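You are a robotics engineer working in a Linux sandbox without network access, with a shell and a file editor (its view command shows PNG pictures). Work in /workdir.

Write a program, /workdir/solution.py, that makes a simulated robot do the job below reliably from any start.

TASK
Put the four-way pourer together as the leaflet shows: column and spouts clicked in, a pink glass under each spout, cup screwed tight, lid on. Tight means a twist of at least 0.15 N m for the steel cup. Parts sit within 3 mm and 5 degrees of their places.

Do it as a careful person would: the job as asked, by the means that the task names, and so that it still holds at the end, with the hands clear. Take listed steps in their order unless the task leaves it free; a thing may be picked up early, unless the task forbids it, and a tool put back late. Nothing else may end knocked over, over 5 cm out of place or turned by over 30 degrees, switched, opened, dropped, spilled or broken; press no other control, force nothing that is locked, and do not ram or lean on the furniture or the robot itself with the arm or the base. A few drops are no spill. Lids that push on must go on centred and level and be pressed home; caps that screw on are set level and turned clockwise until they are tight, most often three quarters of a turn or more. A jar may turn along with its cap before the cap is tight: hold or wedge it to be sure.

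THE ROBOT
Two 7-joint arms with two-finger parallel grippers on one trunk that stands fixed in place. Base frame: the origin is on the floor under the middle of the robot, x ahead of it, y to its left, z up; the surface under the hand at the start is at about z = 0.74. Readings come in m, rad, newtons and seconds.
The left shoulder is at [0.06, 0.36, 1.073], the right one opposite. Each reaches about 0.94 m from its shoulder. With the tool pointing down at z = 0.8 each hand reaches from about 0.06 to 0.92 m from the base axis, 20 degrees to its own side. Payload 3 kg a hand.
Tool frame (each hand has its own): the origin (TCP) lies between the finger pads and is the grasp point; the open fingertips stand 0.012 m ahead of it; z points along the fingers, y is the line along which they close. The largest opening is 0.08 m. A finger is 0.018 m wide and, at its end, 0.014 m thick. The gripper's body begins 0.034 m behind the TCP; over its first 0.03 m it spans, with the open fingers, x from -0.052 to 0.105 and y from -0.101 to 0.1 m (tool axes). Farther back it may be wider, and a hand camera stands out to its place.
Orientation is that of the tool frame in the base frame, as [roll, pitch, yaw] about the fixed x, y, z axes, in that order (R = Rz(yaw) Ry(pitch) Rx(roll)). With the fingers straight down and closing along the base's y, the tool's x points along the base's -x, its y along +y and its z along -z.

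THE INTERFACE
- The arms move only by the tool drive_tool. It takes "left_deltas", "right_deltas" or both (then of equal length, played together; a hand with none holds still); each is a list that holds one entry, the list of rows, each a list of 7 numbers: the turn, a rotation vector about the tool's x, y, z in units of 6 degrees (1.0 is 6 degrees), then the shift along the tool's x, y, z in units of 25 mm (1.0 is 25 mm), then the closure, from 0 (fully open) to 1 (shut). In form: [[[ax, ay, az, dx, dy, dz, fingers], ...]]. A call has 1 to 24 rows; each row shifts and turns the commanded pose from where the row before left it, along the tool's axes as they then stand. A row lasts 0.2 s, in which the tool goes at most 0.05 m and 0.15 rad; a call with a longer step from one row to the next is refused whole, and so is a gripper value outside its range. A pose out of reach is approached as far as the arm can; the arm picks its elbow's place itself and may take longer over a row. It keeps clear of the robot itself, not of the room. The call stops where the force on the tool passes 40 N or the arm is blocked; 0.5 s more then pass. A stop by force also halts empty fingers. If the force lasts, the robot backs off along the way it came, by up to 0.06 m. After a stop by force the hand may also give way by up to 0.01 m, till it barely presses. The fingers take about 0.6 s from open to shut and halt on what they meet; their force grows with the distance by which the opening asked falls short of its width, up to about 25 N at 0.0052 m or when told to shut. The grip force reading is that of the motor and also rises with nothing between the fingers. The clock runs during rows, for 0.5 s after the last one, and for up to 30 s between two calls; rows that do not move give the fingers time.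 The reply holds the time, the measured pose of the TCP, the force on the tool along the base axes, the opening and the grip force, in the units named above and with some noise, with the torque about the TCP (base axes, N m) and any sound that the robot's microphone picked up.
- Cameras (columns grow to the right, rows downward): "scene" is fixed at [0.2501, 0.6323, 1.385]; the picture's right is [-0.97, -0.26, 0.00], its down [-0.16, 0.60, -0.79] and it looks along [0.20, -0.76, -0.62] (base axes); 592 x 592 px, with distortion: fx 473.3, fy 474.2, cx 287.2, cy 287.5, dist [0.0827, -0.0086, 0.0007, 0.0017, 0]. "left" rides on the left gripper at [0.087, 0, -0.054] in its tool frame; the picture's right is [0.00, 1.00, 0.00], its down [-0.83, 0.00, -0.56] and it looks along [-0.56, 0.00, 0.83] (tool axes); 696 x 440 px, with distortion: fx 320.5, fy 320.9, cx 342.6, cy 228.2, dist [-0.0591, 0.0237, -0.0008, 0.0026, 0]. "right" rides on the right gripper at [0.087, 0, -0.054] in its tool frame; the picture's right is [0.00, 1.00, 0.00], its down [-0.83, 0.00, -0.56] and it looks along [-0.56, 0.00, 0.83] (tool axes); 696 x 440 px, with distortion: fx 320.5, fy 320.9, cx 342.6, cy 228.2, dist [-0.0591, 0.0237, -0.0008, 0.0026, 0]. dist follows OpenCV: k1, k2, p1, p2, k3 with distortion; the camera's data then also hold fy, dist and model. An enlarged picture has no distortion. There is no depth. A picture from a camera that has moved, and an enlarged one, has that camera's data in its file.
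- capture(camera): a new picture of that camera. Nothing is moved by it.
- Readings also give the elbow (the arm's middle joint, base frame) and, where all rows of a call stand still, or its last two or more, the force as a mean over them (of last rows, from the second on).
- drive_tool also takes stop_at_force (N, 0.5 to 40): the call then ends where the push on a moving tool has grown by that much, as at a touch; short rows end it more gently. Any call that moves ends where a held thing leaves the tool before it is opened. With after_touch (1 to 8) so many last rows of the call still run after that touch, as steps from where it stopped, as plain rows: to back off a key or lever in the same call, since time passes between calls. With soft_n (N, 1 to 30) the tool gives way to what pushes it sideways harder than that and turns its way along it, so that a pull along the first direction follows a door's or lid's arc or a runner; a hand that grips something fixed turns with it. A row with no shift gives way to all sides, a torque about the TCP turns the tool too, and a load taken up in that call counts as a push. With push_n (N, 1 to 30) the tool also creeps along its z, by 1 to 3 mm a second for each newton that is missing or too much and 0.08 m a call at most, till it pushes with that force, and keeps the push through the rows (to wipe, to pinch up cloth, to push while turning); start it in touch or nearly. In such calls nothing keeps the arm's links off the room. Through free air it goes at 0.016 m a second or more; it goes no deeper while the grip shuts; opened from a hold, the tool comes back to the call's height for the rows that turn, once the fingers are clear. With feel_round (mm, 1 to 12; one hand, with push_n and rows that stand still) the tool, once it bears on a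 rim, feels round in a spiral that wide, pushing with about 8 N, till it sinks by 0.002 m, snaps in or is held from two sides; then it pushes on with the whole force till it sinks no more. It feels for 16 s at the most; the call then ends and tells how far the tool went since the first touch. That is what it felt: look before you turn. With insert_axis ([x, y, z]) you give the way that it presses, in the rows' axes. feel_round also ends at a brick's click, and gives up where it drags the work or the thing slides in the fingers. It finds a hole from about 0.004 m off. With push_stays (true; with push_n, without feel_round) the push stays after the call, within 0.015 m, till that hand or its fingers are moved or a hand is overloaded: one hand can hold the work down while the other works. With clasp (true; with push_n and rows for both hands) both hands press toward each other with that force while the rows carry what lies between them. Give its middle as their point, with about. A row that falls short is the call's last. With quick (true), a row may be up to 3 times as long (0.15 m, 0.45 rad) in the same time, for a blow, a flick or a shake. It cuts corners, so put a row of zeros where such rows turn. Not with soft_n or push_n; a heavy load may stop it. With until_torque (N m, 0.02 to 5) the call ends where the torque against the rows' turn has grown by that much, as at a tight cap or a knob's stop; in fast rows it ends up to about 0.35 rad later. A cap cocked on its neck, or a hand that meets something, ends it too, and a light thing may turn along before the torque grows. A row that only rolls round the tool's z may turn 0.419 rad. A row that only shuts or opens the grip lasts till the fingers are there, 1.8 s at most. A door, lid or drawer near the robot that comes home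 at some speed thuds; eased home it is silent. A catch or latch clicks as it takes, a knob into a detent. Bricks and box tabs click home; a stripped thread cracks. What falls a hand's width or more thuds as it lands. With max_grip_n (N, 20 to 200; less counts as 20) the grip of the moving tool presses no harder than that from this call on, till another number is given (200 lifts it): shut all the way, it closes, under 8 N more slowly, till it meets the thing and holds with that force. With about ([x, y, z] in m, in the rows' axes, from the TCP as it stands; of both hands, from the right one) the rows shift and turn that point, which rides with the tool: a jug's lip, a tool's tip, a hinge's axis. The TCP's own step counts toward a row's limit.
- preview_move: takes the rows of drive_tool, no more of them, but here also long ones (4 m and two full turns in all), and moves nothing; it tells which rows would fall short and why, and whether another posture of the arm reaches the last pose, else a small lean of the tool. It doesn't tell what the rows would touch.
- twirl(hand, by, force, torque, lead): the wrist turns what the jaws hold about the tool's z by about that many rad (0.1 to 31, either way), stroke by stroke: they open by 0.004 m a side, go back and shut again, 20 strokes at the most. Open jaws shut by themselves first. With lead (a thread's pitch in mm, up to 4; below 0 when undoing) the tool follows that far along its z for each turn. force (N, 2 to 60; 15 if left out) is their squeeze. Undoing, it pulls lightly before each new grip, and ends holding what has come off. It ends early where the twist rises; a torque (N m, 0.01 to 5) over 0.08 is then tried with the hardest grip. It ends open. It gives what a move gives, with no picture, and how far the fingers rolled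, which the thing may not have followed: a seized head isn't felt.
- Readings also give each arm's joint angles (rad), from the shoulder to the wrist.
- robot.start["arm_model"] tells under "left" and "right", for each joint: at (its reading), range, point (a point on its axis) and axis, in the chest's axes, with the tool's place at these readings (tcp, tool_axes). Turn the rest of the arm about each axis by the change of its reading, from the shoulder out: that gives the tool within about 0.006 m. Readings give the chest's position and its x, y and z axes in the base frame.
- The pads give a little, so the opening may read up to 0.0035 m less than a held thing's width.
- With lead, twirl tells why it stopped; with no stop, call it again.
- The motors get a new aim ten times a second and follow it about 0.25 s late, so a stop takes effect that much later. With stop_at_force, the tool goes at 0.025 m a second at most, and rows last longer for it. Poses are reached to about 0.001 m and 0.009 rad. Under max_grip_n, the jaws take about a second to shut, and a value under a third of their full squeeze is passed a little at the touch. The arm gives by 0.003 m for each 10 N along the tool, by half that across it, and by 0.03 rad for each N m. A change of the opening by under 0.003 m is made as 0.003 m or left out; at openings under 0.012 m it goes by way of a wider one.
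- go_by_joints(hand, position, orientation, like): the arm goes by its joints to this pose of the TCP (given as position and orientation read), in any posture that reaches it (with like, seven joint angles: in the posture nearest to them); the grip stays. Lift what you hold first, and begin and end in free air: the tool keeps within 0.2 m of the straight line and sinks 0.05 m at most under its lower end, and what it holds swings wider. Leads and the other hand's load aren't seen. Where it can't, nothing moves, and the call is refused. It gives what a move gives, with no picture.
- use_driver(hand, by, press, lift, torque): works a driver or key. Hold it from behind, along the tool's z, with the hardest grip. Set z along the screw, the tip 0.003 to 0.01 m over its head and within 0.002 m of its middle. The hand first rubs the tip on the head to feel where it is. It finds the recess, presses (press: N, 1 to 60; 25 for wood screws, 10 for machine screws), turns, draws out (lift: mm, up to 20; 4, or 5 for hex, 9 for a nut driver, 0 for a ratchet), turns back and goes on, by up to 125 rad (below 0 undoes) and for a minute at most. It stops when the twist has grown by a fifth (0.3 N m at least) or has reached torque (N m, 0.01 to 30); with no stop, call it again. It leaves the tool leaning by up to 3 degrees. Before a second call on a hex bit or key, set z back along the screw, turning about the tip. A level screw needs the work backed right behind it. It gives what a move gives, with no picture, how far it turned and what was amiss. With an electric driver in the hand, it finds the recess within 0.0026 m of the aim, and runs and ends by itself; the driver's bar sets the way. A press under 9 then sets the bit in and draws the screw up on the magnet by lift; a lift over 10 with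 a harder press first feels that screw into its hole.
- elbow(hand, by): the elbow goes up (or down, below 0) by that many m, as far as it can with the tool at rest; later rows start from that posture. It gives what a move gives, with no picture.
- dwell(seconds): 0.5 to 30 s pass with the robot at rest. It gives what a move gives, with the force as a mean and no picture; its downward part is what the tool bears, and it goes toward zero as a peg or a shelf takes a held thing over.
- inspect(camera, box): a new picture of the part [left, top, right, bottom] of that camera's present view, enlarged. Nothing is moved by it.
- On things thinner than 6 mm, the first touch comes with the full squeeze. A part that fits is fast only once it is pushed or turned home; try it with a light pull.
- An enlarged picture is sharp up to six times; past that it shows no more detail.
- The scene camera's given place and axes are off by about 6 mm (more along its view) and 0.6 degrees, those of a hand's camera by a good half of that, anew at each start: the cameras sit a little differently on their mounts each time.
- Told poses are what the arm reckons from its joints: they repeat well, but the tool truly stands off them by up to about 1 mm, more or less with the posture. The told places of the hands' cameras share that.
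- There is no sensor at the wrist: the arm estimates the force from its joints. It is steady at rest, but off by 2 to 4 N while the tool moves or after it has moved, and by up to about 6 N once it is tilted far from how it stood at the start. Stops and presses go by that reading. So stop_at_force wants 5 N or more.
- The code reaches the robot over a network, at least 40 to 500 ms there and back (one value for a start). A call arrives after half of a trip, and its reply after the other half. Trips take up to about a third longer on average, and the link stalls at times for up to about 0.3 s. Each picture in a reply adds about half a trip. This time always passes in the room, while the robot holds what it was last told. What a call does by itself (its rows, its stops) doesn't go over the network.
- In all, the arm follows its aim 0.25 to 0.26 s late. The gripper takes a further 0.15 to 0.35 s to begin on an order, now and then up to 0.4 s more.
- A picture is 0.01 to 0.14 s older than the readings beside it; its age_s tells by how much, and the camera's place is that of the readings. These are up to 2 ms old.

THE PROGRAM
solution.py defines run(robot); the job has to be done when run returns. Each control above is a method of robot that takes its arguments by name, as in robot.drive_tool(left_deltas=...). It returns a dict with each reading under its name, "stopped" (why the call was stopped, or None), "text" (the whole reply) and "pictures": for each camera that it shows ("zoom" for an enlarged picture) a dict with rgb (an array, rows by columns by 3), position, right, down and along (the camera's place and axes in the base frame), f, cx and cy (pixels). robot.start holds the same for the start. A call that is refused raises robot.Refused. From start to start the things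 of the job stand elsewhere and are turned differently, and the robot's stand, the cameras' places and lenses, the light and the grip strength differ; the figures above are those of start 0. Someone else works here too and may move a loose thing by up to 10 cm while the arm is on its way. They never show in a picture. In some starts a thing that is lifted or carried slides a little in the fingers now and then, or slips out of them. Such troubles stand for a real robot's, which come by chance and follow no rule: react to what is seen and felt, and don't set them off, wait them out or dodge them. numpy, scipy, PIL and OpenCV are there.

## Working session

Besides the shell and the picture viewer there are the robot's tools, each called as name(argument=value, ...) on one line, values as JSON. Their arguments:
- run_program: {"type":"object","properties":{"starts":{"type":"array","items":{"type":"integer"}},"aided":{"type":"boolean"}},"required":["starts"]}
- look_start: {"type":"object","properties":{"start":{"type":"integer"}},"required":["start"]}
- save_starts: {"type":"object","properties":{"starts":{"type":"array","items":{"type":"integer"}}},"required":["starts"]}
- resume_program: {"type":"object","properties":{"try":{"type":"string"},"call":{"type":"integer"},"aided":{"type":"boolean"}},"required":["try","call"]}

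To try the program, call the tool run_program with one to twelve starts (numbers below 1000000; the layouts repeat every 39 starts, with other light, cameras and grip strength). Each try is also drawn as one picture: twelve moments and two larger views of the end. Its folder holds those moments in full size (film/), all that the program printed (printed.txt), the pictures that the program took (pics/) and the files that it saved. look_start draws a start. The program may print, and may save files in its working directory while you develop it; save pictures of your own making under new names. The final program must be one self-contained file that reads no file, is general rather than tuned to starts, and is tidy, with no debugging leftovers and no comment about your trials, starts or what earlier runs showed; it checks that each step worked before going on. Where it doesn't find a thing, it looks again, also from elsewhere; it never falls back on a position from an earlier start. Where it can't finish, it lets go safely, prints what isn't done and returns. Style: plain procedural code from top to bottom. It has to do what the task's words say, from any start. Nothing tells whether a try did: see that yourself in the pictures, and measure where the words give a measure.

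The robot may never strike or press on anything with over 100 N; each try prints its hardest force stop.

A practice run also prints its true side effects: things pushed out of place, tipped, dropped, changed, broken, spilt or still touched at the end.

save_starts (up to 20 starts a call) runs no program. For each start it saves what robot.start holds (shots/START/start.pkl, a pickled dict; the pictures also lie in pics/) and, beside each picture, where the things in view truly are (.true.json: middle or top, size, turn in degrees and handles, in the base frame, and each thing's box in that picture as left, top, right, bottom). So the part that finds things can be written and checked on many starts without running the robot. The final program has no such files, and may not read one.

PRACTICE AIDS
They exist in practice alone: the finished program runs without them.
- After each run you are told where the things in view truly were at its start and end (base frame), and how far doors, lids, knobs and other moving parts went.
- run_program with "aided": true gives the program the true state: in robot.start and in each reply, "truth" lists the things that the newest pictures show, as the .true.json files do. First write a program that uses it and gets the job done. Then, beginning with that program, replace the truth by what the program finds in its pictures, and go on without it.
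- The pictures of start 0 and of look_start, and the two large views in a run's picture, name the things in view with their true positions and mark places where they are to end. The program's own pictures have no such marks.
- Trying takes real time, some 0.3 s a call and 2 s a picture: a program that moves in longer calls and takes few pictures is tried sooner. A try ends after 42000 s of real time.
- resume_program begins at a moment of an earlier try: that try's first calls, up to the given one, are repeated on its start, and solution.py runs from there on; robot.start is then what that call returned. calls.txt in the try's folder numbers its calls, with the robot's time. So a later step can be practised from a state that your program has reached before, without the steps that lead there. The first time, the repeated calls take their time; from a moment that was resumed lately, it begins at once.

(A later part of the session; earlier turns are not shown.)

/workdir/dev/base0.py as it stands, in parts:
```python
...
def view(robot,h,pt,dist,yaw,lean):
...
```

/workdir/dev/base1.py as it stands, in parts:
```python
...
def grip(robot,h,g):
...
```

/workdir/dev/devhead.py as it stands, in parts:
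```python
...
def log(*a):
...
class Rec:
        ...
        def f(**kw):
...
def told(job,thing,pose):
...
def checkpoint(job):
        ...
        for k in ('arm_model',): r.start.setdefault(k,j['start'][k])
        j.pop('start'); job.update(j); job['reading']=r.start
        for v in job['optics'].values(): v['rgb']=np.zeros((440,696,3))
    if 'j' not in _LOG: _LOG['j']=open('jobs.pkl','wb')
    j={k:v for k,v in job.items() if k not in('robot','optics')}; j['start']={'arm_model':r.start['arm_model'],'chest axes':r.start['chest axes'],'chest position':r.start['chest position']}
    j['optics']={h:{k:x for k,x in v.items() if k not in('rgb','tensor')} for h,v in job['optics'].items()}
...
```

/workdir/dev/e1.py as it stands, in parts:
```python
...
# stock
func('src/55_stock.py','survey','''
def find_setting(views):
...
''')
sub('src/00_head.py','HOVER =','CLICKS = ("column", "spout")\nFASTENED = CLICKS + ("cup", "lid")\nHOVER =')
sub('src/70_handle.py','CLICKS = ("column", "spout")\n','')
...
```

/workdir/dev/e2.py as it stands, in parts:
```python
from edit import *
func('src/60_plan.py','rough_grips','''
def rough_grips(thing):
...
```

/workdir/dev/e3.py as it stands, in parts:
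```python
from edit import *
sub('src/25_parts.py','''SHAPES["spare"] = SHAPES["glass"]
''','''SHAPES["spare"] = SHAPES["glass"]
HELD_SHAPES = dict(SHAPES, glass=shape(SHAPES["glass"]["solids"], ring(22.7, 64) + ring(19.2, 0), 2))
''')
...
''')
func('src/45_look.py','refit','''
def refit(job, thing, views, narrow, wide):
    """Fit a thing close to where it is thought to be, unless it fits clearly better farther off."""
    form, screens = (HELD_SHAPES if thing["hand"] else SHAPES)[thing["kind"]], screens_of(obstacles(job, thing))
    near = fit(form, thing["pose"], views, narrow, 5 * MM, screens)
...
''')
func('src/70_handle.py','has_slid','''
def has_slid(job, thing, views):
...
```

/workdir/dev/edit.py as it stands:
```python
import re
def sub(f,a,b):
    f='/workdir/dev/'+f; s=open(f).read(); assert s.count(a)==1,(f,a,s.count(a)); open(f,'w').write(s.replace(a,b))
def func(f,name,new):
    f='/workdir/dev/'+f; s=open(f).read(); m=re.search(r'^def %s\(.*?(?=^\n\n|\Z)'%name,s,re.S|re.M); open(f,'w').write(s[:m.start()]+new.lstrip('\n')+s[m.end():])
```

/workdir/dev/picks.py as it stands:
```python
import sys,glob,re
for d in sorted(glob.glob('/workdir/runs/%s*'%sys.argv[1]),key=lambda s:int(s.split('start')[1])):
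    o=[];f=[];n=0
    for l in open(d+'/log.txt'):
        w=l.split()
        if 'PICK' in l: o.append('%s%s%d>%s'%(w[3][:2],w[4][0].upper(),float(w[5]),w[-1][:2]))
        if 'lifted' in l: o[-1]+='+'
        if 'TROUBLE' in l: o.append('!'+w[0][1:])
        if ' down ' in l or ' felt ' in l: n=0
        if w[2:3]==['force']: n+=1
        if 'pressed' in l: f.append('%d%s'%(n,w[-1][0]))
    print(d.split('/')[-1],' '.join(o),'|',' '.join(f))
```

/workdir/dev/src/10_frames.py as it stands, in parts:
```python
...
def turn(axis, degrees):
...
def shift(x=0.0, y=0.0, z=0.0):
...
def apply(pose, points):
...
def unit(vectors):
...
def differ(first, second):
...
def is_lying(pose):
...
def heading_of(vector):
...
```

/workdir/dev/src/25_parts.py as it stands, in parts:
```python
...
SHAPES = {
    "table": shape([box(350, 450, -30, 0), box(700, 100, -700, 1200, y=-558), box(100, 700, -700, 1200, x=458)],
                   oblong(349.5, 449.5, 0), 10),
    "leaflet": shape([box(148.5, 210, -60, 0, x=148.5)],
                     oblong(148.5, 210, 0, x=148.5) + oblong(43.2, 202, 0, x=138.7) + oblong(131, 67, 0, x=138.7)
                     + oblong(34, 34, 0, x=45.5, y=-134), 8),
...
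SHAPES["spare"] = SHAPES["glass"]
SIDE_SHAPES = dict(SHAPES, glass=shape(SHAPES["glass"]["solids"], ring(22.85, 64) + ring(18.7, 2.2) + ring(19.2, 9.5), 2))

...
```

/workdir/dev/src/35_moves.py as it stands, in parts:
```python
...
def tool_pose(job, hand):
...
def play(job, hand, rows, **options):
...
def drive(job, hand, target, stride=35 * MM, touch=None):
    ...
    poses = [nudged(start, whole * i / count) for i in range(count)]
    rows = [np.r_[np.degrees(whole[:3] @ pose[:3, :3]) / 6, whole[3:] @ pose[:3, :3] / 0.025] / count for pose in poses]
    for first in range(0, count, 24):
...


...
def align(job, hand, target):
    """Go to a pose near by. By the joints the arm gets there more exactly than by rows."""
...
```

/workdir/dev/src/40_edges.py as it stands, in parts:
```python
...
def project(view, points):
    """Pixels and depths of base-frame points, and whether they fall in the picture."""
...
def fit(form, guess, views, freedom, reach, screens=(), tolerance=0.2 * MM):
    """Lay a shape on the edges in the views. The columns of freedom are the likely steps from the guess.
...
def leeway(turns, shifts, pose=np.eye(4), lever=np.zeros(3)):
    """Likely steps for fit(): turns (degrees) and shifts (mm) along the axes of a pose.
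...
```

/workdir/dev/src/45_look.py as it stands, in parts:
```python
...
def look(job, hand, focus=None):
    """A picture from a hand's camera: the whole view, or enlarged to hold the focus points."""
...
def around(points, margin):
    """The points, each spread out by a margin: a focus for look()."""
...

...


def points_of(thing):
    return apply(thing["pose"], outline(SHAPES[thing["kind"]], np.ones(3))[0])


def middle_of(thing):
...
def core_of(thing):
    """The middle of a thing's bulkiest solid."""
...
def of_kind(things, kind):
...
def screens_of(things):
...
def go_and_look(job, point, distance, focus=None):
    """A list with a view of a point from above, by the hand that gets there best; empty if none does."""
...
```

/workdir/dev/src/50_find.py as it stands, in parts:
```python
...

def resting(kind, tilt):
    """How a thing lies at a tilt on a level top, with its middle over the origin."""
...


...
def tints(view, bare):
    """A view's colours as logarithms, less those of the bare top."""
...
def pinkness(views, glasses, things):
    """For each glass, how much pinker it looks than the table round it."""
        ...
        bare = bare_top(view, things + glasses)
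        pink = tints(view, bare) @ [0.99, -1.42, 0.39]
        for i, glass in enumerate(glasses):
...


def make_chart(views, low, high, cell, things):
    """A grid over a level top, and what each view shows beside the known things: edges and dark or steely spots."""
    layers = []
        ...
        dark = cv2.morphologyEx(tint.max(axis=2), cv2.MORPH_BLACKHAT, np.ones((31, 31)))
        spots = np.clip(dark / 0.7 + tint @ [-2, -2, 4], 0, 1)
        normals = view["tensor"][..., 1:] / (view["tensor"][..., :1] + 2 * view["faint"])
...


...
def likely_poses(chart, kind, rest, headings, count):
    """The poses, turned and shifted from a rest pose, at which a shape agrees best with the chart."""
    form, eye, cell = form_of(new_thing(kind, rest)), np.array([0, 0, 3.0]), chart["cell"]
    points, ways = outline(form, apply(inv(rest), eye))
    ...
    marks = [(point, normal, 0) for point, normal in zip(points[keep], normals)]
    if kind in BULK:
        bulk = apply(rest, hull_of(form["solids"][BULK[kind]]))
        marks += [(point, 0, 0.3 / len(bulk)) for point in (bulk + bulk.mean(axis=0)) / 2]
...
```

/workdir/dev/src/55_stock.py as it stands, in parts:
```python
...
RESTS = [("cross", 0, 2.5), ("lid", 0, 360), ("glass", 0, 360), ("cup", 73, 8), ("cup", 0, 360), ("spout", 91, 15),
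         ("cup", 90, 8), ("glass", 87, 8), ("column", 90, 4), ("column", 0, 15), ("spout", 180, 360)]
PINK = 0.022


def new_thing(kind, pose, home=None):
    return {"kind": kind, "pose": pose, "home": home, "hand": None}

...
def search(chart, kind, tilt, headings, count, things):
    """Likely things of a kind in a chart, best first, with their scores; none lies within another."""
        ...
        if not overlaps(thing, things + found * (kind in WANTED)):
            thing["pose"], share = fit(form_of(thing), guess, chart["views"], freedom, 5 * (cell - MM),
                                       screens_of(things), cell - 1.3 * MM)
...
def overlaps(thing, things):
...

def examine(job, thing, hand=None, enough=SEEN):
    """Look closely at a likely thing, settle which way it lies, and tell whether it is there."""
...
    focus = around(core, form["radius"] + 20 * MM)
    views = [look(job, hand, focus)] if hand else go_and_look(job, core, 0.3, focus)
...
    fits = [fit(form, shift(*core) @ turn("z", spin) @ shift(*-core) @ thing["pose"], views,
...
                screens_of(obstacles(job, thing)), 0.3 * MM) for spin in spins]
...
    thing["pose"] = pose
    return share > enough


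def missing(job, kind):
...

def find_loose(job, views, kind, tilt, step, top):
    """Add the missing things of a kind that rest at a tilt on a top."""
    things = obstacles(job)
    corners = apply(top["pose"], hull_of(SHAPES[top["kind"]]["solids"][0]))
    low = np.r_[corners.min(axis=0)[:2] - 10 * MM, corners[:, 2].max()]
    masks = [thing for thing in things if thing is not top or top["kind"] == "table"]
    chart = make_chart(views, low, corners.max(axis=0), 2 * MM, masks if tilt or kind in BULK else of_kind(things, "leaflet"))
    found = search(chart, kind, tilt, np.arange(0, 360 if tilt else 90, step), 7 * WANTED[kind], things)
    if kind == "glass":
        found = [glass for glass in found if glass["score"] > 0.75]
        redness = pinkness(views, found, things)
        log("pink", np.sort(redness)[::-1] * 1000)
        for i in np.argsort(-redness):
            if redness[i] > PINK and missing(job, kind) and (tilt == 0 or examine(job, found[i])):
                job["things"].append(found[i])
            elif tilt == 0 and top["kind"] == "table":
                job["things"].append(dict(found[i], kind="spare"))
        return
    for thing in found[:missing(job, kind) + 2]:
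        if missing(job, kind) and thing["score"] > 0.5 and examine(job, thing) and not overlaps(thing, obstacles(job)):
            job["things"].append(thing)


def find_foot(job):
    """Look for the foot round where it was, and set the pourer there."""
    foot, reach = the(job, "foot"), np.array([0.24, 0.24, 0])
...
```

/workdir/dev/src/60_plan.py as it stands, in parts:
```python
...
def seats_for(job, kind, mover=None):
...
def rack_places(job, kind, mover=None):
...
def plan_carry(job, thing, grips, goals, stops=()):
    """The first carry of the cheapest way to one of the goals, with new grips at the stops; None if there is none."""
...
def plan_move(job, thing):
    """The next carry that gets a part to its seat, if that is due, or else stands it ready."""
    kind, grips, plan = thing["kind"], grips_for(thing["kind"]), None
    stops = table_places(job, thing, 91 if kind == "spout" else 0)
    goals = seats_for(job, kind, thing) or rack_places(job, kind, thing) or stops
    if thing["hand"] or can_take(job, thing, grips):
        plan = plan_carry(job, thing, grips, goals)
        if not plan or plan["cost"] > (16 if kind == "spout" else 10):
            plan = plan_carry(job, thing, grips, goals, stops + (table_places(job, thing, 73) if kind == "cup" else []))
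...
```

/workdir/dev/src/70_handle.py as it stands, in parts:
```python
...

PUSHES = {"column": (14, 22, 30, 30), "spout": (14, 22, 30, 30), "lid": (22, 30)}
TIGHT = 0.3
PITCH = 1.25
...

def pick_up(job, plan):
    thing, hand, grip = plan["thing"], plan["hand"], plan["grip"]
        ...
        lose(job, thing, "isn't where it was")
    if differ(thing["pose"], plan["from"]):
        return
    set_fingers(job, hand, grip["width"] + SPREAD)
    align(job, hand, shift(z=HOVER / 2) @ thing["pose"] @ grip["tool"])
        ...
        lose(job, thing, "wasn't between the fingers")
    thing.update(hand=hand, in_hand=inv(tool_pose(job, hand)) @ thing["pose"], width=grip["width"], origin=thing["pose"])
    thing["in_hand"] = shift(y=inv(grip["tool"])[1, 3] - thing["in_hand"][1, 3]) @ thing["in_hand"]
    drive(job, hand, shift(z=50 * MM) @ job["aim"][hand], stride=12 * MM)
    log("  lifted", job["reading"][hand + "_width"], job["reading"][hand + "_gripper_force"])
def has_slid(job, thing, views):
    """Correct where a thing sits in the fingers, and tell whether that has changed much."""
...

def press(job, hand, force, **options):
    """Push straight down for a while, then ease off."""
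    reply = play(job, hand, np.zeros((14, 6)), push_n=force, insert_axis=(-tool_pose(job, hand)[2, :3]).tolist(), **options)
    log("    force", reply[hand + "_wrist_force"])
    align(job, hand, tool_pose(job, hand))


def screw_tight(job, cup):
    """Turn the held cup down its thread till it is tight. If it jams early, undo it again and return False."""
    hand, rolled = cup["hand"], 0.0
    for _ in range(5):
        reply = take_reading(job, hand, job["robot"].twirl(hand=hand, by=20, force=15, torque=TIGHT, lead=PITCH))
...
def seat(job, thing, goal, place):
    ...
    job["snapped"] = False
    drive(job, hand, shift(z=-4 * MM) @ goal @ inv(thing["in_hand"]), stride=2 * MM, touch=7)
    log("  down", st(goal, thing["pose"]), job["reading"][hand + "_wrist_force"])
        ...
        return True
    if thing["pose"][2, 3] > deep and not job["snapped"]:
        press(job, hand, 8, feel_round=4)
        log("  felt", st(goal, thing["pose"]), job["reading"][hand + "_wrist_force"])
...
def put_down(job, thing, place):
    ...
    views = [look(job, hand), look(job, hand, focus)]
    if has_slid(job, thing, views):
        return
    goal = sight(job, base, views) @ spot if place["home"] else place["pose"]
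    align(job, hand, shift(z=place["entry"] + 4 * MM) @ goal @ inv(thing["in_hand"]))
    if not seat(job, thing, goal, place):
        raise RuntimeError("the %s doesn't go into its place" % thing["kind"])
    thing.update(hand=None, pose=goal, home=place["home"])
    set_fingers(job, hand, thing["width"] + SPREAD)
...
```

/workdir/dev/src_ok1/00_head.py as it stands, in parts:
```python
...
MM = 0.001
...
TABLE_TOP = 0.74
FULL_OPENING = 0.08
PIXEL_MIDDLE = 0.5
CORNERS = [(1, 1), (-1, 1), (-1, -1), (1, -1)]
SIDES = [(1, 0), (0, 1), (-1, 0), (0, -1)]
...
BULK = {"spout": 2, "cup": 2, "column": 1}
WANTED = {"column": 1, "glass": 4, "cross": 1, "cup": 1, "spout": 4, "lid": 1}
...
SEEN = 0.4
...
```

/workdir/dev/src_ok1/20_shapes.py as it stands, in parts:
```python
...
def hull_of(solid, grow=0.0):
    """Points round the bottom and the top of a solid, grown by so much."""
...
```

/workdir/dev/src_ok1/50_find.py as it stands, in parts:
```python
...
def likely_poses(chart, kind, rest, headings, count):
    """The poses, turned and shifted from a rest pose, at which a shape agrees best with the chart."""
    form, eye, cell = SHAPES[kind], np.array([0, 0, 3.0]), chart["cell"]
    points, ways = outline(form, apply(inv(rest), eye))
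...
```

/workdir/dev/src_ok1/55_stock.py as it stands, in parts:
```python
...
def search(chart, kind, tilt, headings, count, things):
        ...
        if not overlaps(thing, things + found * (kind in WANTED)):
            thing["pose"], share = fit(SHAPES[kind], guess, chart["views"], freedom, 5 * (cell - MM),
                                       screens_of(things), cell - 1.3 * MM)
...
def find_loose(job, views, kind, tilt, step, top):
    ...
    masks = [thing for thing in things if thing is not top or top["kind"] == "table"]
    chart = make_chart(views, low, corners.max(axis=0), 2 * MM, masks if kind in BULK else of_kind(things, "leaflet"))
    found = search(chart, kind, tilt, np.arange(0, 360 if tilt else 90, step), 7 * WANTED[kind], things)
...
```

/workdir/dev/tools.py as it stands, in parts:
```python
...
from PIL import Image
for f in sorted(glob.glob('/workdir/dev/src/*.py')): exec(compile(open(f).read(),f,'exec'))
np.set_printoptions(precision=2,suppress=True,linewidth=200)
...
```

```bash
cd /workdir/dev; export OMP_NUM_THREADS=1; cat > /tmp/e.py <<'EOF'
import sys; sys.path.insert(0,'/workdir/dev')
from edit import *
func('src/55_stock.py','examine','''
def examine(job, thing, hand=None, enough=SEEN):
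    """Look closely at a likely thing, settle which way it lies, and tell whether it is there."""
    form, core = form_of(thing), core_of(thing)
    focus = around(core, form["radius"] + 20 * MM)
    views = [look(job, hand, focus)] if hand else go_and_look(job, core, 0.3, focus)
    spins, doubt = [0], 4
    if is_lying(thing["pose"]):
        end_on = any(abs(unit(view["camera"][:3, 3] - core) @ thing["pose"][:3, 2]) > 0.87 for view in views)
        spins, doubt = ([0], 1) if end_on else (range(0, 360, 20), 4)
    fits = [fit(form, shift(*core) @ turn("z", spin) @ shift(*-core) @ thing["pose"], views,
                leeway((0, 0, 1.5 * doubt), (doubt, doubt, doubt == 1)), 3.5 * doubt * MM,
                screens_of(obstacles(job, thing)), 0.3 * MM) for spin in spins]
    pose, share = max(fits, key=lambda found: found[1] + 0.04 * (found is fits[0]))
    log("examine", thing["kind"], core, st(thing["pose"], pose), np.sort([f[1] for f in fits])[::-1][:5], told(job, thing, pose), "endon" * (doubt == 1))
    thing["pose"] = pose
    return share > enough
''')
sub('src/45_look.py','def points_of(thing):','''def form_of(thing):
    """A thing's shape with the edges that it shows: a held or lying one is seen from the side."""
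    return (SIDE_SHAPES if thing["hand"] or is_lying(thing["pose"]) else SHAPES)[thing["kind"]]


def points_of(thing):''')
sub('src/45_look.py','(HELD_SHAPES if thing["hand"] else SHAPES)[thing["kind"]]','form_of(thing)')
sub('src/25_parts.py','HELD_SHAPES','SIDE_SHAPES')
sub('src/50_find.py','form, eye, cell = SHAPES[kind], np.array','form, eye, cell = form_of(new_thing(kind, rest)), np.array')
sub('src/55_stock.py','fit(SHAPES[kind], guess, chart["views"]','fit(form_of(thing), guess, chart["views"]')
sub('src/55_stock.py','masks if kind in BULK else','masks if tilt or kind in BULK else')
EOF
python /tmp/e.py; python t30.py "[7,9]" | grep endon | cut -c1-150; cat > t31.py <<'EOF'
# lying glass in the tours of run 023_start10
exec(open('tools.py').read()); exec(open('devhead.py').read()); log=lambda *a:None
run=(23,10); P,C=load(run); J=jobs(rundir(run))
for (n0,_),(n,job) in zip(J,J[1:]):
    ns=[p['n'] for p in P if n0<p['n']<=n and 'zoom' not in p['file']]
    if len(ns)<6 or n<300: continue
    V=views_at(P,job,ns[-6:]); things=obstacles(job); top_=things[0]
    corners=apply(top_["pose"],hull_of(SHAPES['table']["solids"][0])); low=np.r_[corners.min(axis=0)[:2]-10*MM,corners[:,2].max()]
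    ch=make_chart(V,low,corners.max(axis=0),2*MM,things); f=search(ch,'glass',86.3,np.arange(0,360,8),28,things)[:3]
    print(n,[(round(t['score'],2),int(norm(middle_of(t)[:2]-[.703,-.217])*1000),int(heading_of(t['pose'][:,2])),int(1000*pinkness(V,[t],things)[0])) for t in f])
EOF
python t31.py
```

```text
7 381 ERR [-0.  -1.   1.3] tilt 91/91 [ 0.   -0.    0.54 -0.76  0.86 -1.03] [0.63] ERR [-0.9 -0.3  0.2] tilt 91/91 endon
9 133 ERR [-0.7  0.6  0.1] tilt 91/91 [ 0.    0.   -0.02  0.14  0.67  0.08] [0.63] ERR [-0.6  1.2  0.2] tilt 91/91 endon
9 194 ERR [0.7 0.6 0.1] tilt 91/91 [-0.    0.    0.46 -1.23  0.04  0.46] [0.58] ERR [-0.6  0.6  0.6] tilt 91/91 endon
342 [(np.float32(0.7), 216, -88, -4), (np.float32(0.43), 331, -74, 3), (np.float32(0.39), 278, -162, 2)]
383 [(np.float32(0.68), 1, 2, 69), (np.float32(0.49), 219, -90, -12), (np.float32(0.41), 240, 96, 0)]
425 [(np.float32(0.42), 3, -175, 71), (np.float32(0.33), 278, -163, 2), (np.float32(0.31), 316, 17, 9)]
460 [(np.float32(0.56), 2, 4, 71), (np.float32(0.44), 345, -167, 6), (np.float32(0.38), 278, -161, 0)]
500 [(np.float32(0.5), 453, 102, 8), (np.float32(0.44), 507, -74, 6), (np.float32(0.4), 8, -174, 69)]
535 [(np.float32(0.44), 346, -168, 5), (np.float32(0.39), 18, 97, 49), (np.float32(0.34), 20, 101, 58)]
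574 [(np.float32(0.64), 1, 3, 67), (np.float32(0.46), 221, -90, -9), (np.float32(0.36), 54, 6, -3)]
612 [(np.float32(0.47), 2, -171, 68), (np.float32(0.34), 259, 14, 8), (np.float32(0.29), 350, -164, 6)]
```

```bash
cd /workdir/dev; export OMP_NUM_THREADS=1; grep "slipped" ../runs/0*/log.txt | cut -c1-110; grep -B2 "inhand" ../runs/02[13]*/log.txt | python -c "
import sys,re,numpy as np
for l in sys.stdin:
    if 'PUT' in l: k=l.split()[3]
    if 'inhand' in l:
        v=np.array([float(x) for x in re.findall(r'\[([^\]]*)\]',l)[1].split()])
        if np.linalg.norm(v[3:])>3.2: print(l[8:19],k,re.sub(' +',' ',l.split('txt:')[1].strip()))
"; cat > /tmp/e.py <<'EOF'
import sys; sys.path.insert(0,'/workdir/dev')
from edit import *
sub('src/50_find.py','pink = tints(view, bare) @ [0.99, -1.42, 0.39]','pink = tints(view, bare) @ ROSY')
sub('src/50_find.py','def resting(','''ROSY = np.array([0.99, -1.42, 0.39])
STEELY = np.array([-2, -2, 4])
PINK = 0.022


def resting(''')
sub('src/55_stock.py','PINK = 0.022\n','')
sub('src/50_find.py','''def make_chart(views, low, high, cell, things):
    """A grid over a level top, and what each view shows beside the known things: edges and dark or steely spots."""''','''def make_chart(views, low, high, cell, things, pink=False):
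    """A grid over a level top, and what each view shows beside the known things.

    That is edges, and spots that are pink, or else dark or steely.
    """''')
sub('src/50_find.py','spots = np.clip(dark / 0.7 + tint @ [-2, -2, 4], 0, 1)','spots = np.clip(tint @ ROSY / (2 * PINK) - 0.25 if pink else dark / 0.7 + tint @ STEELY, 0, 1)')
sub('src/50_find.py','''    if kind in BULK:
        bulk = apply(rest, hull_of(form["solids"][BULK[kind]]))''','''    if kind in BULK or kind == "glass" and is_lying(rest):
        bulk = apply(rest, hull_of(form["solids"][BULK.get(kind, 0)]))''')
func('src/55_stock.py','find_loose','''
def find_loose(job, views, kind, tilt, step, top):
    """Add the missing things of a kind that rest at a tilt on a top. Standing glasses that aren't pink are spares."""
    things = obstacles(job)
    corners = apply(top["pose"], hull_of(SHAPES[top["kind"]]["solids"][0]))
    low = np.r_[corners.min(axis=0)[:2] - 10 * MM, corners[:, 2].max()]
    masks = [thing for thing in things if thing is not top or top["kind"] == "table"]
    masks = masks if tilt or kind in BULK else of_kind(things, "leaflet")
    chart = make_chart(views, low, corners.max(axis=0), 2 * MM, masks, pink=kind == "glass")
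    found = search(chart, kind, tilt, np.arange(0, 360 if tilt else 90, step), 7 * WANTED[kind], things)
    if (kind, tilt) == ("glass", 0):
        found = [glass for glass in found if glass["score"] > 0.75]
        pink = pinkness(views, found, things)
        log("pink", np.sort(pink)[::-1] * 1000)
        for i in np.argsort(-pink):
            if pink[i] > PINK and missing(job, kind):
                job["things"].append(found[i])
            elif top["kind"] == "table":
                job["things"].append(dict(found[i], kind="spare"))
        return
    for thing in found[:missing(job, kind) + 2]:
        likely = thing["score"] > 0.5 and (kind != "glass" or pinkness(views, [thing], things)[0] > PINK)
        if likely and missing(job, kind) and examine(job, thing) and not overlaps(thing, obstacles(job)):
            job["things"].append(thing)
''')
sub('src/55_stock.py','("glass", 87, 8)','("glass", 86, 8)')
EOF
python /tmp/e.py; sed -i 's/2\*MM,things);/2*MM,things,True);/; s/round(t\[.score.\],2)/int(100*t["score"])/' t31.py; python t31.py
```

```text
../runs/017_start0/log.txt:[167 253] TROUBLE the spout slipped out of the fingers
../runs/021_start0/log.txt:[366 572] TROUBLE the cup slipped out of the fingers
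../runs/023_start10/log.txt:[299 596] TROUBLE the glass slipped out of the fingers
../runs/023_start9/log.txt:[647 1136] TROUBLE the cup slipped out of the fingers
021_start0/ column [84 137] inhand [-0. 4.52 -0. 6.79 -0.02 22.64] 0.581 ERR [-0.2 -2.1 -1.1] tilt 5/0
021_start0/ column [89 141] inhand [ 0. -4.74 0. -6.27 -0.04 -1.65] 0.694 ERR [ 0.4 -0.4 0.1] tilt 5/5
021_start0/ cross [351 546] inhand [-0. 2.89 -0. -1.1 -0.28 3.34] 0.558 ERR [ 2.3 -0. 0. ] tilt 3/4
021_start2/ glass [229 427] inhand [-0. -0.26 0. -9.91 -0.27 4.11] 0.626 ERR [-0.7 9. 1.1] tilt 1/0
021_start4/ cross [316 520] inhand [ 0. -0.79 -0. -3.03 -0.56 1.52] 0.514 ERR [-1.2 0.1 -0.6] tilt 1/0
021_start5/ spout [105 166] inhand [-0. 2.77 -0. -0.87 -0.07 3.29] 0.791 ERR [ 0.1 -0.6 -0.2] tilt 3/0
023_start11 spout [155 274] inhand [ 0.02 0.68 0.02 -2.95 0.3 2.18] 0.826 ERR [ 0.3 1.3 -0.9] tilt 1/1
023_start11 spout [390 727] inhand [-0.17 0. 0.03 0.16 -0.16 3.29] 0.552 ERR [-0.4 0.3 -0.3] tilt 0/0
023_start14 glass [336 600] inhand [ 0.01 0.38 0.01 -6.03 0. 3.37] 0.9 ERR [ 1.9 -0.7 -6.4] tilt 0/0
023_start7/ spout [414 821] inhand [-0.05 0.07 -0.03 -1.8 -0.05 6.08] 0.514 ERR [-0.3 -1.2 0.9] tilt 0/0
342 [(67, 2, -176, 66), (39, 177, 126, 17), (38, 278, -162, 2)]
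383 [(93, 1, 2, 69), (40, 407, 178, 0), (39, 28, -88, 28)]
425 [(65, 3, -175, 71), (33, 278, -163, 2), (30, 160, -88, 16)]
460 [(83, 2, 4, 71), (44, 345, -167, 6), (37, 278, -161, 0)]
500 [(64, 2, -172, 70), (44, 507, -74, 6), (38, 494, -76, 5)]
535 [(67, 2, -176, 74), (44, 346, -168, 5), (40, 320, 19, 13)]
574 [(91, 1, 3, 67), (46, 221, -90, -9), (35, 359, 178, 3)]
612 [(72, 2, -171, 68), (34, 259, 14, 8), (32, 306, -161, 17)]
```

```bash
cd /workdir/dev; export OMP_NUM_THREADS=1; cat > /tmp/e.py <<'EOF'
import sys; sys.path.insert(0,'/workdir/dev')
from edit import *
sub('src/55_stock.py','"home": home, "hand": None}','"home": home, "hand": None, "balks": 0}')
sub('src/70_handle.py','''    if differ(thing["pose"], plan["from"]):
        return
''','''    if differ(thing["pose"], plan["from"]):
        return balk(thing, "looks different from each side", 2)
''')
sub('src/70_handle.py','def pick_up(','''def balk(thing, why, patience=0):
    """Count a step that has to be planned anew. More of them than the patience bears are a trouble."""
    thing["balks"] += 1
    if thing["balks"] > patience:
        raise RuntimeError("the %s %s" % (thing["kind"], why))


def pick_up(''')
sub('src/70_handle.py','''    thing.update(hand=hand, in_hand=inv(tool_pose(job, hand)) @ thing["pose"], width=grip["width"], origin=thing["pose"])
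    thing["in_hand"] = shift(y=inv(grip["tool"])[1, 3] - thing["in_hand"][1, 3]) @ thing["in_hand"]
''','''    in_hand = inv(tool_pose(job, hand)) @ thing["pose"]
    centred = shift(y=inv(grip["tool"])[1, 3] - in_hand[1, 3]) @ in_hand
    thing.update(hand=hand, in_hand=centred, width=grip["width"], origin=thing["pose"], balks=0)
''')
sub('src/70_handle.py','''    if has_slid(job, thing, views):
        return
''','''    if has_slid(job, thing, views):
        return balk(thing, "keeps sliding in the fingers", 3)
''')
sub('src/70_handle.py','''        raise RuntimeError("the %s doesn't go into its place" % thing["kind"])
    thing.update(hand=None, pose=goal, home=place["home"])''','''        balk(thing, "doesn't go into its place")
    thing.update(hand=None, pose=goal, home=place["home"], balks=0)''')
sub('src/70_handle.py','shift(z=-4 * MM) @ goal','shift(z=-10 * MM) @ goal')
sub('src/70_handle.py','''    if thing["pose"][2, 3] > deep and not job["snapped"]:
        press(''','''    if thing["pose"][2, 3] > deep - 2.5 * MM * (place["home"] == "rack") and not job["snapped"]:
        press(''')
func('src/70_handle.py','press','''
def press(job, hand, force, **options):
    """Push straight down for a while, then ease off. Force beyond the robot's own pushes comes from the arm's give."""
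    down = -tool_pose(job, hand)[2, :3]
    play(job, hand, np.zeros((14, 6)), push_n=min(force, HARDEST_PUSH), insert_axis=down.tolist(), **options)
    if force > HARDEST_PUSH and not job["snapped"]:
        log("    before", job["reading"][hand + "_wrist_force"])
        play(job, hand, [np.r_[0, 0, 0, down * (force - HARDEST_PUSH) * GIVE / ROW_SHIFT]])
    log("    force", job["reading"][hand + "_wrist_force"])
    align(job, hand, tool_pose(job, hand))
''')
sub('src/70_handle.py','''PUSHES = {"column": (14, 22, 30, 30), "spout": (14, 22, 30, 30), "lid": (22, 30)}
''','''PUSHES = {"column": (14, 22, 30, 30, 34), "spout": (14, 22, 30, 30, 34), "lid": (22, 30)}
HARDEST_PUSH = 30
GIVE = 0.3 * MM
''')
sub('src/35_moves.py','''    rows = [np.r_[np.degrees(whole[:3] @ pose[:3, :3]) / 6, whole[3:] @ pose[:3, :3] / 0.025] / count for pose in poses]''','''    rows = [np.r_[whole[:3] @ pose[:3, :3] / ROW_TURN, whole[3:] @ pose[:3, :3] / ROW_SHIFT] / count for pose in poses]''')
sub('src/00_head.py','FULL_OPENING = 0.08\n','FULL_OPENING = 0.08\nROW_TURN, ROW_SHIFT = np.radians(6), 25 * MM\n')
sub('src/60_plan.py','''    goals = seats_for(job, kind, thing) or rack_places(job, kind, thing) or stops
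''','''    goals = seats_for(job, kind, thing) or rack_places(job, kind, thing) or stops
    if thing["hand"] and thing["balks"] > 1:
        return plan_carry(job, thing, grips, stops) or plan_carry(job, thing, grips, goals)
''')
sub('src/60_plan.py','''if that is due, or else stands it ready."""''','''if that is due, or else stands it ready.

    A held part that has balked twice goes to the table, to be gripped anew.
    """''')
sub('devhead.py',"job['reading']=r.start\n","job['reading']=r.start\n        for t in job['things']: t.setdefault('balks',0)\n        exec(open('/workdir/dev/tweak.py').read())\n")
EOF
python /tmp/e.py; echo 'PUSHES["lid"]=(22,34,34)' > tweak.py; ./build.sh 023_start10 299
```

```text
1572 ../solution.py
```

resume_program(try="023_start10", call=299, aided=true)

```text
start 10: the program ran to its end; ended at 1637 s after 542 calls; force stops 0; side effects: none; picture: runs/024_start10/film.png
truly, at the start (base frame, m): pourer foot middle [0.469, -0.156, 0.761], turned 0.0 degrees; red cross piece middle [0.591, 0.075, 0.746], turned -75.0 degrees; pink shot glass middle [0.416, -0.346, 0.772], turned -148.0 degrees; pink shot glass middle [0.596, -0.406, 0.772], turned 19.0 degrees; pink shot glass middle [0.711, -0.33, 0.772], turned 131.0 degrees; pink shot glass middle [0.403, -0.425, 0.772], turned -69.0 degrees; red lid middle [0.503, -0.391, 0.754], turned 170.0 degrees; square column middle [0.443, 0.136, 0.801], turned -90.0 degrees; spout middle [0.323, 0.164, 0.749], turned 179.0 degrees; spout middle [0.377, -0.008, 0.749], turned -165.0 degrees; spout middle [0.323, -0.206, 0.749], turned -111.0 degrees; spout middle [0.429, -0.004, 0.749], turned 124.0 degrees; steel cup middle [0.64, -0.11, 0.768], turned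 -69.0 degrees; pourer leaflet middle [0.837, 0.023, 0.873], turned -84.0 degrees; shot glass middle [0.803, -0.49, 0.772], turned -159.0 degrees; shot glass middle [0.803, -0.428, 0.772], turned 164.0 degrees
truly, at the end (base frame, m): pourer foot middle [0.469, -0.156, 0.761], turned 0.0 degrees; red cross piece middle [0.601, 0.176, 0.746], turned -60.0 degrees; pink shot glass middle [0.53, -0.155, 0.786], turned 166.0 degrees; pink shot glass middle [0.469, -0.214, 0.786], turned -27.0 degrees; pink shot glass middle [0.703, -0.217, 0.761], turned 179.0 degrees; pink shot glass middle [0.469, -0.095, 0.786], turned 44.0 degrees; red lid middle [0.641, -0.002, 0.754], turned -141.0 degrees; square column middle [0.469, -0.156, 0.818], turned -90.0 degrees; spout middle [0.378, 0.206, 0.765], turned 59.0 degrees; spout middle [0.378, 0.113, 0.765], turned -81.0 degrees; spout middle [0.379, 0.066, 0.765], turned 112.0 degrees; spout middle [0.378, 0.16, 0.765], turned 11.0 degrees; steel cup middle [0.529, -0.514, 0.775], turned 88.0 degrees
Trouble: there is no way to carry the glass
Trouble: the cup slipped out of the fingers
Trouble: not found: glass, cup
Trouble: not found: cup
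Trouble: not found: cup
Trouble: not found: cup
Trouble: not found: cup
Trouble: not found: cup
Trouble: not found: cup
Not done: the glass and all after it.
```

```bash
cd /workdir/dev; export OMP_NUM_THREADS=1; python picks.py 024; ./L 024 'TROUBLE|cup|PICK|glass 86' 150 | head -44; cat > /tmp/a.py <<'EOF'
exec(open('tools.py').read())
J=jobs(rundir(24)); print([n for n,j in J])
P,C=load(24); job=J[-1][1]; ims=[top(J[3][1])]
for p in P[::-1]:
    if 'zoom' not in p['file'] and len(ims)<2:
        v=views_at(P,job,[p['n']])[0]; u,d,s=project(v,np.array([[.529,-.514,.78]]))
        if s[0]: ims.append((255*(v['rgb']/255.)**(1/1.4)).astype(np.uint8))
grid(ims,2)
EOF
python /tmp/a.py
```

```text
024_start10 glR4>fo+ glR4>fo+ cuR3>ta+ crL7>ta+ cuR3>ta+ !136 cuR3>ta+ liR4>ta+ cuR3>ta+ !185 !234 !288 !329 !381 !446 !486 !541 | 
== 024_start10
[37 667] search cup 73 [53, 50]
[39 673] examine cup [0.67 -0.09 0.77] [-0. -0. 121.37 23.69 -90.81 0.] [0.16 0.15 0.14 0.13 0.1] ERR [-1.1 -52.7 -6.7] tilt 73/0 
[41 676] examine cup [0.69 -0.06 0.77] [-0. 0. 127.93 27.64 -80.49 0.] [0.16 0.15 0.15 0.14 0.13] ERR [15. -14.5 -6.7] tilt 73/0 
[41 676] search cup 0 [133, 57, 30, 30, 26, 21]
[43 679] examine cup [0.66 -0.06 0.79] [0. 0. 0.71 -0.14 -0.13 0.] [0.92] ERR [0.8 -0.2 0.6] tilt 0/0 
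[43 679] search glass 86 [68, 42, 27, 36, 38]
[45 683] PICK glass right 4.846 lean 30 tilt 30 0.044 [0.4 -0.43 0.77] to foot
[62 713] PICK glass right 4.652 lean 20 tilt 20 0.044 [0.6 -0.41 0.77] to foot
[80 745] PICK cup right 3.345 lean 0 tilt 0 0.056 [0.66 -0.06 0.79] to table
[84 754] examine cup [0.66 -0.06 0.79] [0. 0. 0.38 0.94 -0.52 0.] [0.42] ERR [1.8 -0.7 0.6] tilt 0/0 
[89 764] PUT cup table tilt 0 [0.66 -0.1 0.74]
[93 767] refit cup 0.435 [-0.11 0.04 0. -1.11 0.4 -0.78] 0.686
[98 775] examine cup [0.66 -0.1 0.79] [0. 0. -0.9 1.71 -1.37 0.] [0.42] ERR [1.8 -1.9 0.6] tilt 0/0 
[98 775] PICK cross left 7.541 lean 0 tilt 0 0.026 [0.59 0.08 0.75] to table
[118 813] PICK cup right 3.335 lean 0 tilt 0 0.056 [0.66 -0.1 0.79] to table
[122 825] examine cup [0.66 -0.1 0.79] [0. 0. 0.84 -1.35 0.69 0.] [0.49] ERR [0.4 -1.2 0.6] tilt 0/0 
[127 834] PUT cup table tilt 0 [0.66 -0.12 0.74]
[131 837] refit cup 0.562 [0.08 0.31 0. 0.05 0.01 -0.67] 0.686
[136 846] examine cup [0.66 -0.12 0.79] [0. 0. 1.41 -0.37 -0.06 0.] [0.53] ERR [-0.3 -1.6 0.6] tilt 0/0 
[136 846] TROUBLE there is no way to carry the glass
[139 857] PICK cup right 3.361 lean 0 tilt 0 0.056 [0.66 -0.12 0.79] to table
[141 861] examine cup [0.66 -0.12 0.79] [0. 0. 1.13 -0.48 0.67 0.] [0.56] ERR [-0.8 -1. 0.6] tilt 0/0 
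[146 871] PUT cup table tilt 0 [0.64 -0.34 0.74]
[151 877] refit cup 0.494 [0.1 0.06 0. 0.22 -0.52 -0.78] 0.66
[156 886] examine cup [0.64 -0.34 0.79] [0. 0. 0.76 -0.78 0.23 0.] [0.5] ERR [-0.5 -0.4 0.6] tilt 0/0 
[156 886] PICK lid right 4.318 lean 0 tilt 0 0.015 [0.5 -0.39 0.74] to table
[175 920] PICK cup right 3.373 lean 0 tilt 0 0.056 [0.64 -0.34 0.79] to table
[179 928] examine cup [0.64 -0.34 0.79] [0. 0. 0.11 0.75 -0.62 0.] [0.6] ERR [0.2 -1. 0.6] tilt 0/0 
[184 937] PUT cup table tilt 0 [0.58 -0.4 0.74]
[185 939] TROUBLE the cup slipped out of the fingers
[222 1002] search cup 73 [40, 39, 34]
[222 1002] search cup 0 [43, 34, 23]
[222 1002] search cup 90 [41, 31]
[222 1002] search glass 86 [49, 38, 49, 32, 48, 35, 30, 29, 41]
[222 1002] search cup 73 [59, 51, 52]
[225 1016] examine cup [0.51 -0.22 0.79] [-0. -0. -0.42 -4.87 -2.93 0.] [0.16 0.16 0.13 0.13 0.12] ERR [-25.3 309.7 14.] tilt 73/180 
[228 1020] examine cup [0.43 -0.15 0.79] [-0. 0. -2.08 11.43 -4.59 0.] [0.17 0.15 0.13 0.13 0.12] ERR [-106. 360. 14.] tilt 73/180 
[231 1025] examine cup [0.42 -0.19 0.79] [-0. -0. 124.97 61.54 -52.68 0.] [0.13 0.13 0.13 0.12 0.1] ERR [-106.6 307.8 14.] tilt 73/180 
[231 1025] search cup 0 [43, 39, 32]
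[231 1025] search cup 90 [43, 48, 45, 47]
[231 1025] search glass 86 [38, 38, 44, 41, 33]
[231 1025] search cup 73 [54, 38]
[234 1032] examine cup [0.45 0.08 0.8] [-0. 0. -0.89 -4.73 -2.72 0.] [0.16 0.15 0.13 0.12 0.1] ERR [-81.8 606.9 20.2] tilt 73/180 
[0, 53, 62, 71, 80, 89, 98, 108, 118, 127, 136, 136, 146, 156, 165, 175, 184, 185, 234, 288, 329, 381, 446, 486]
```

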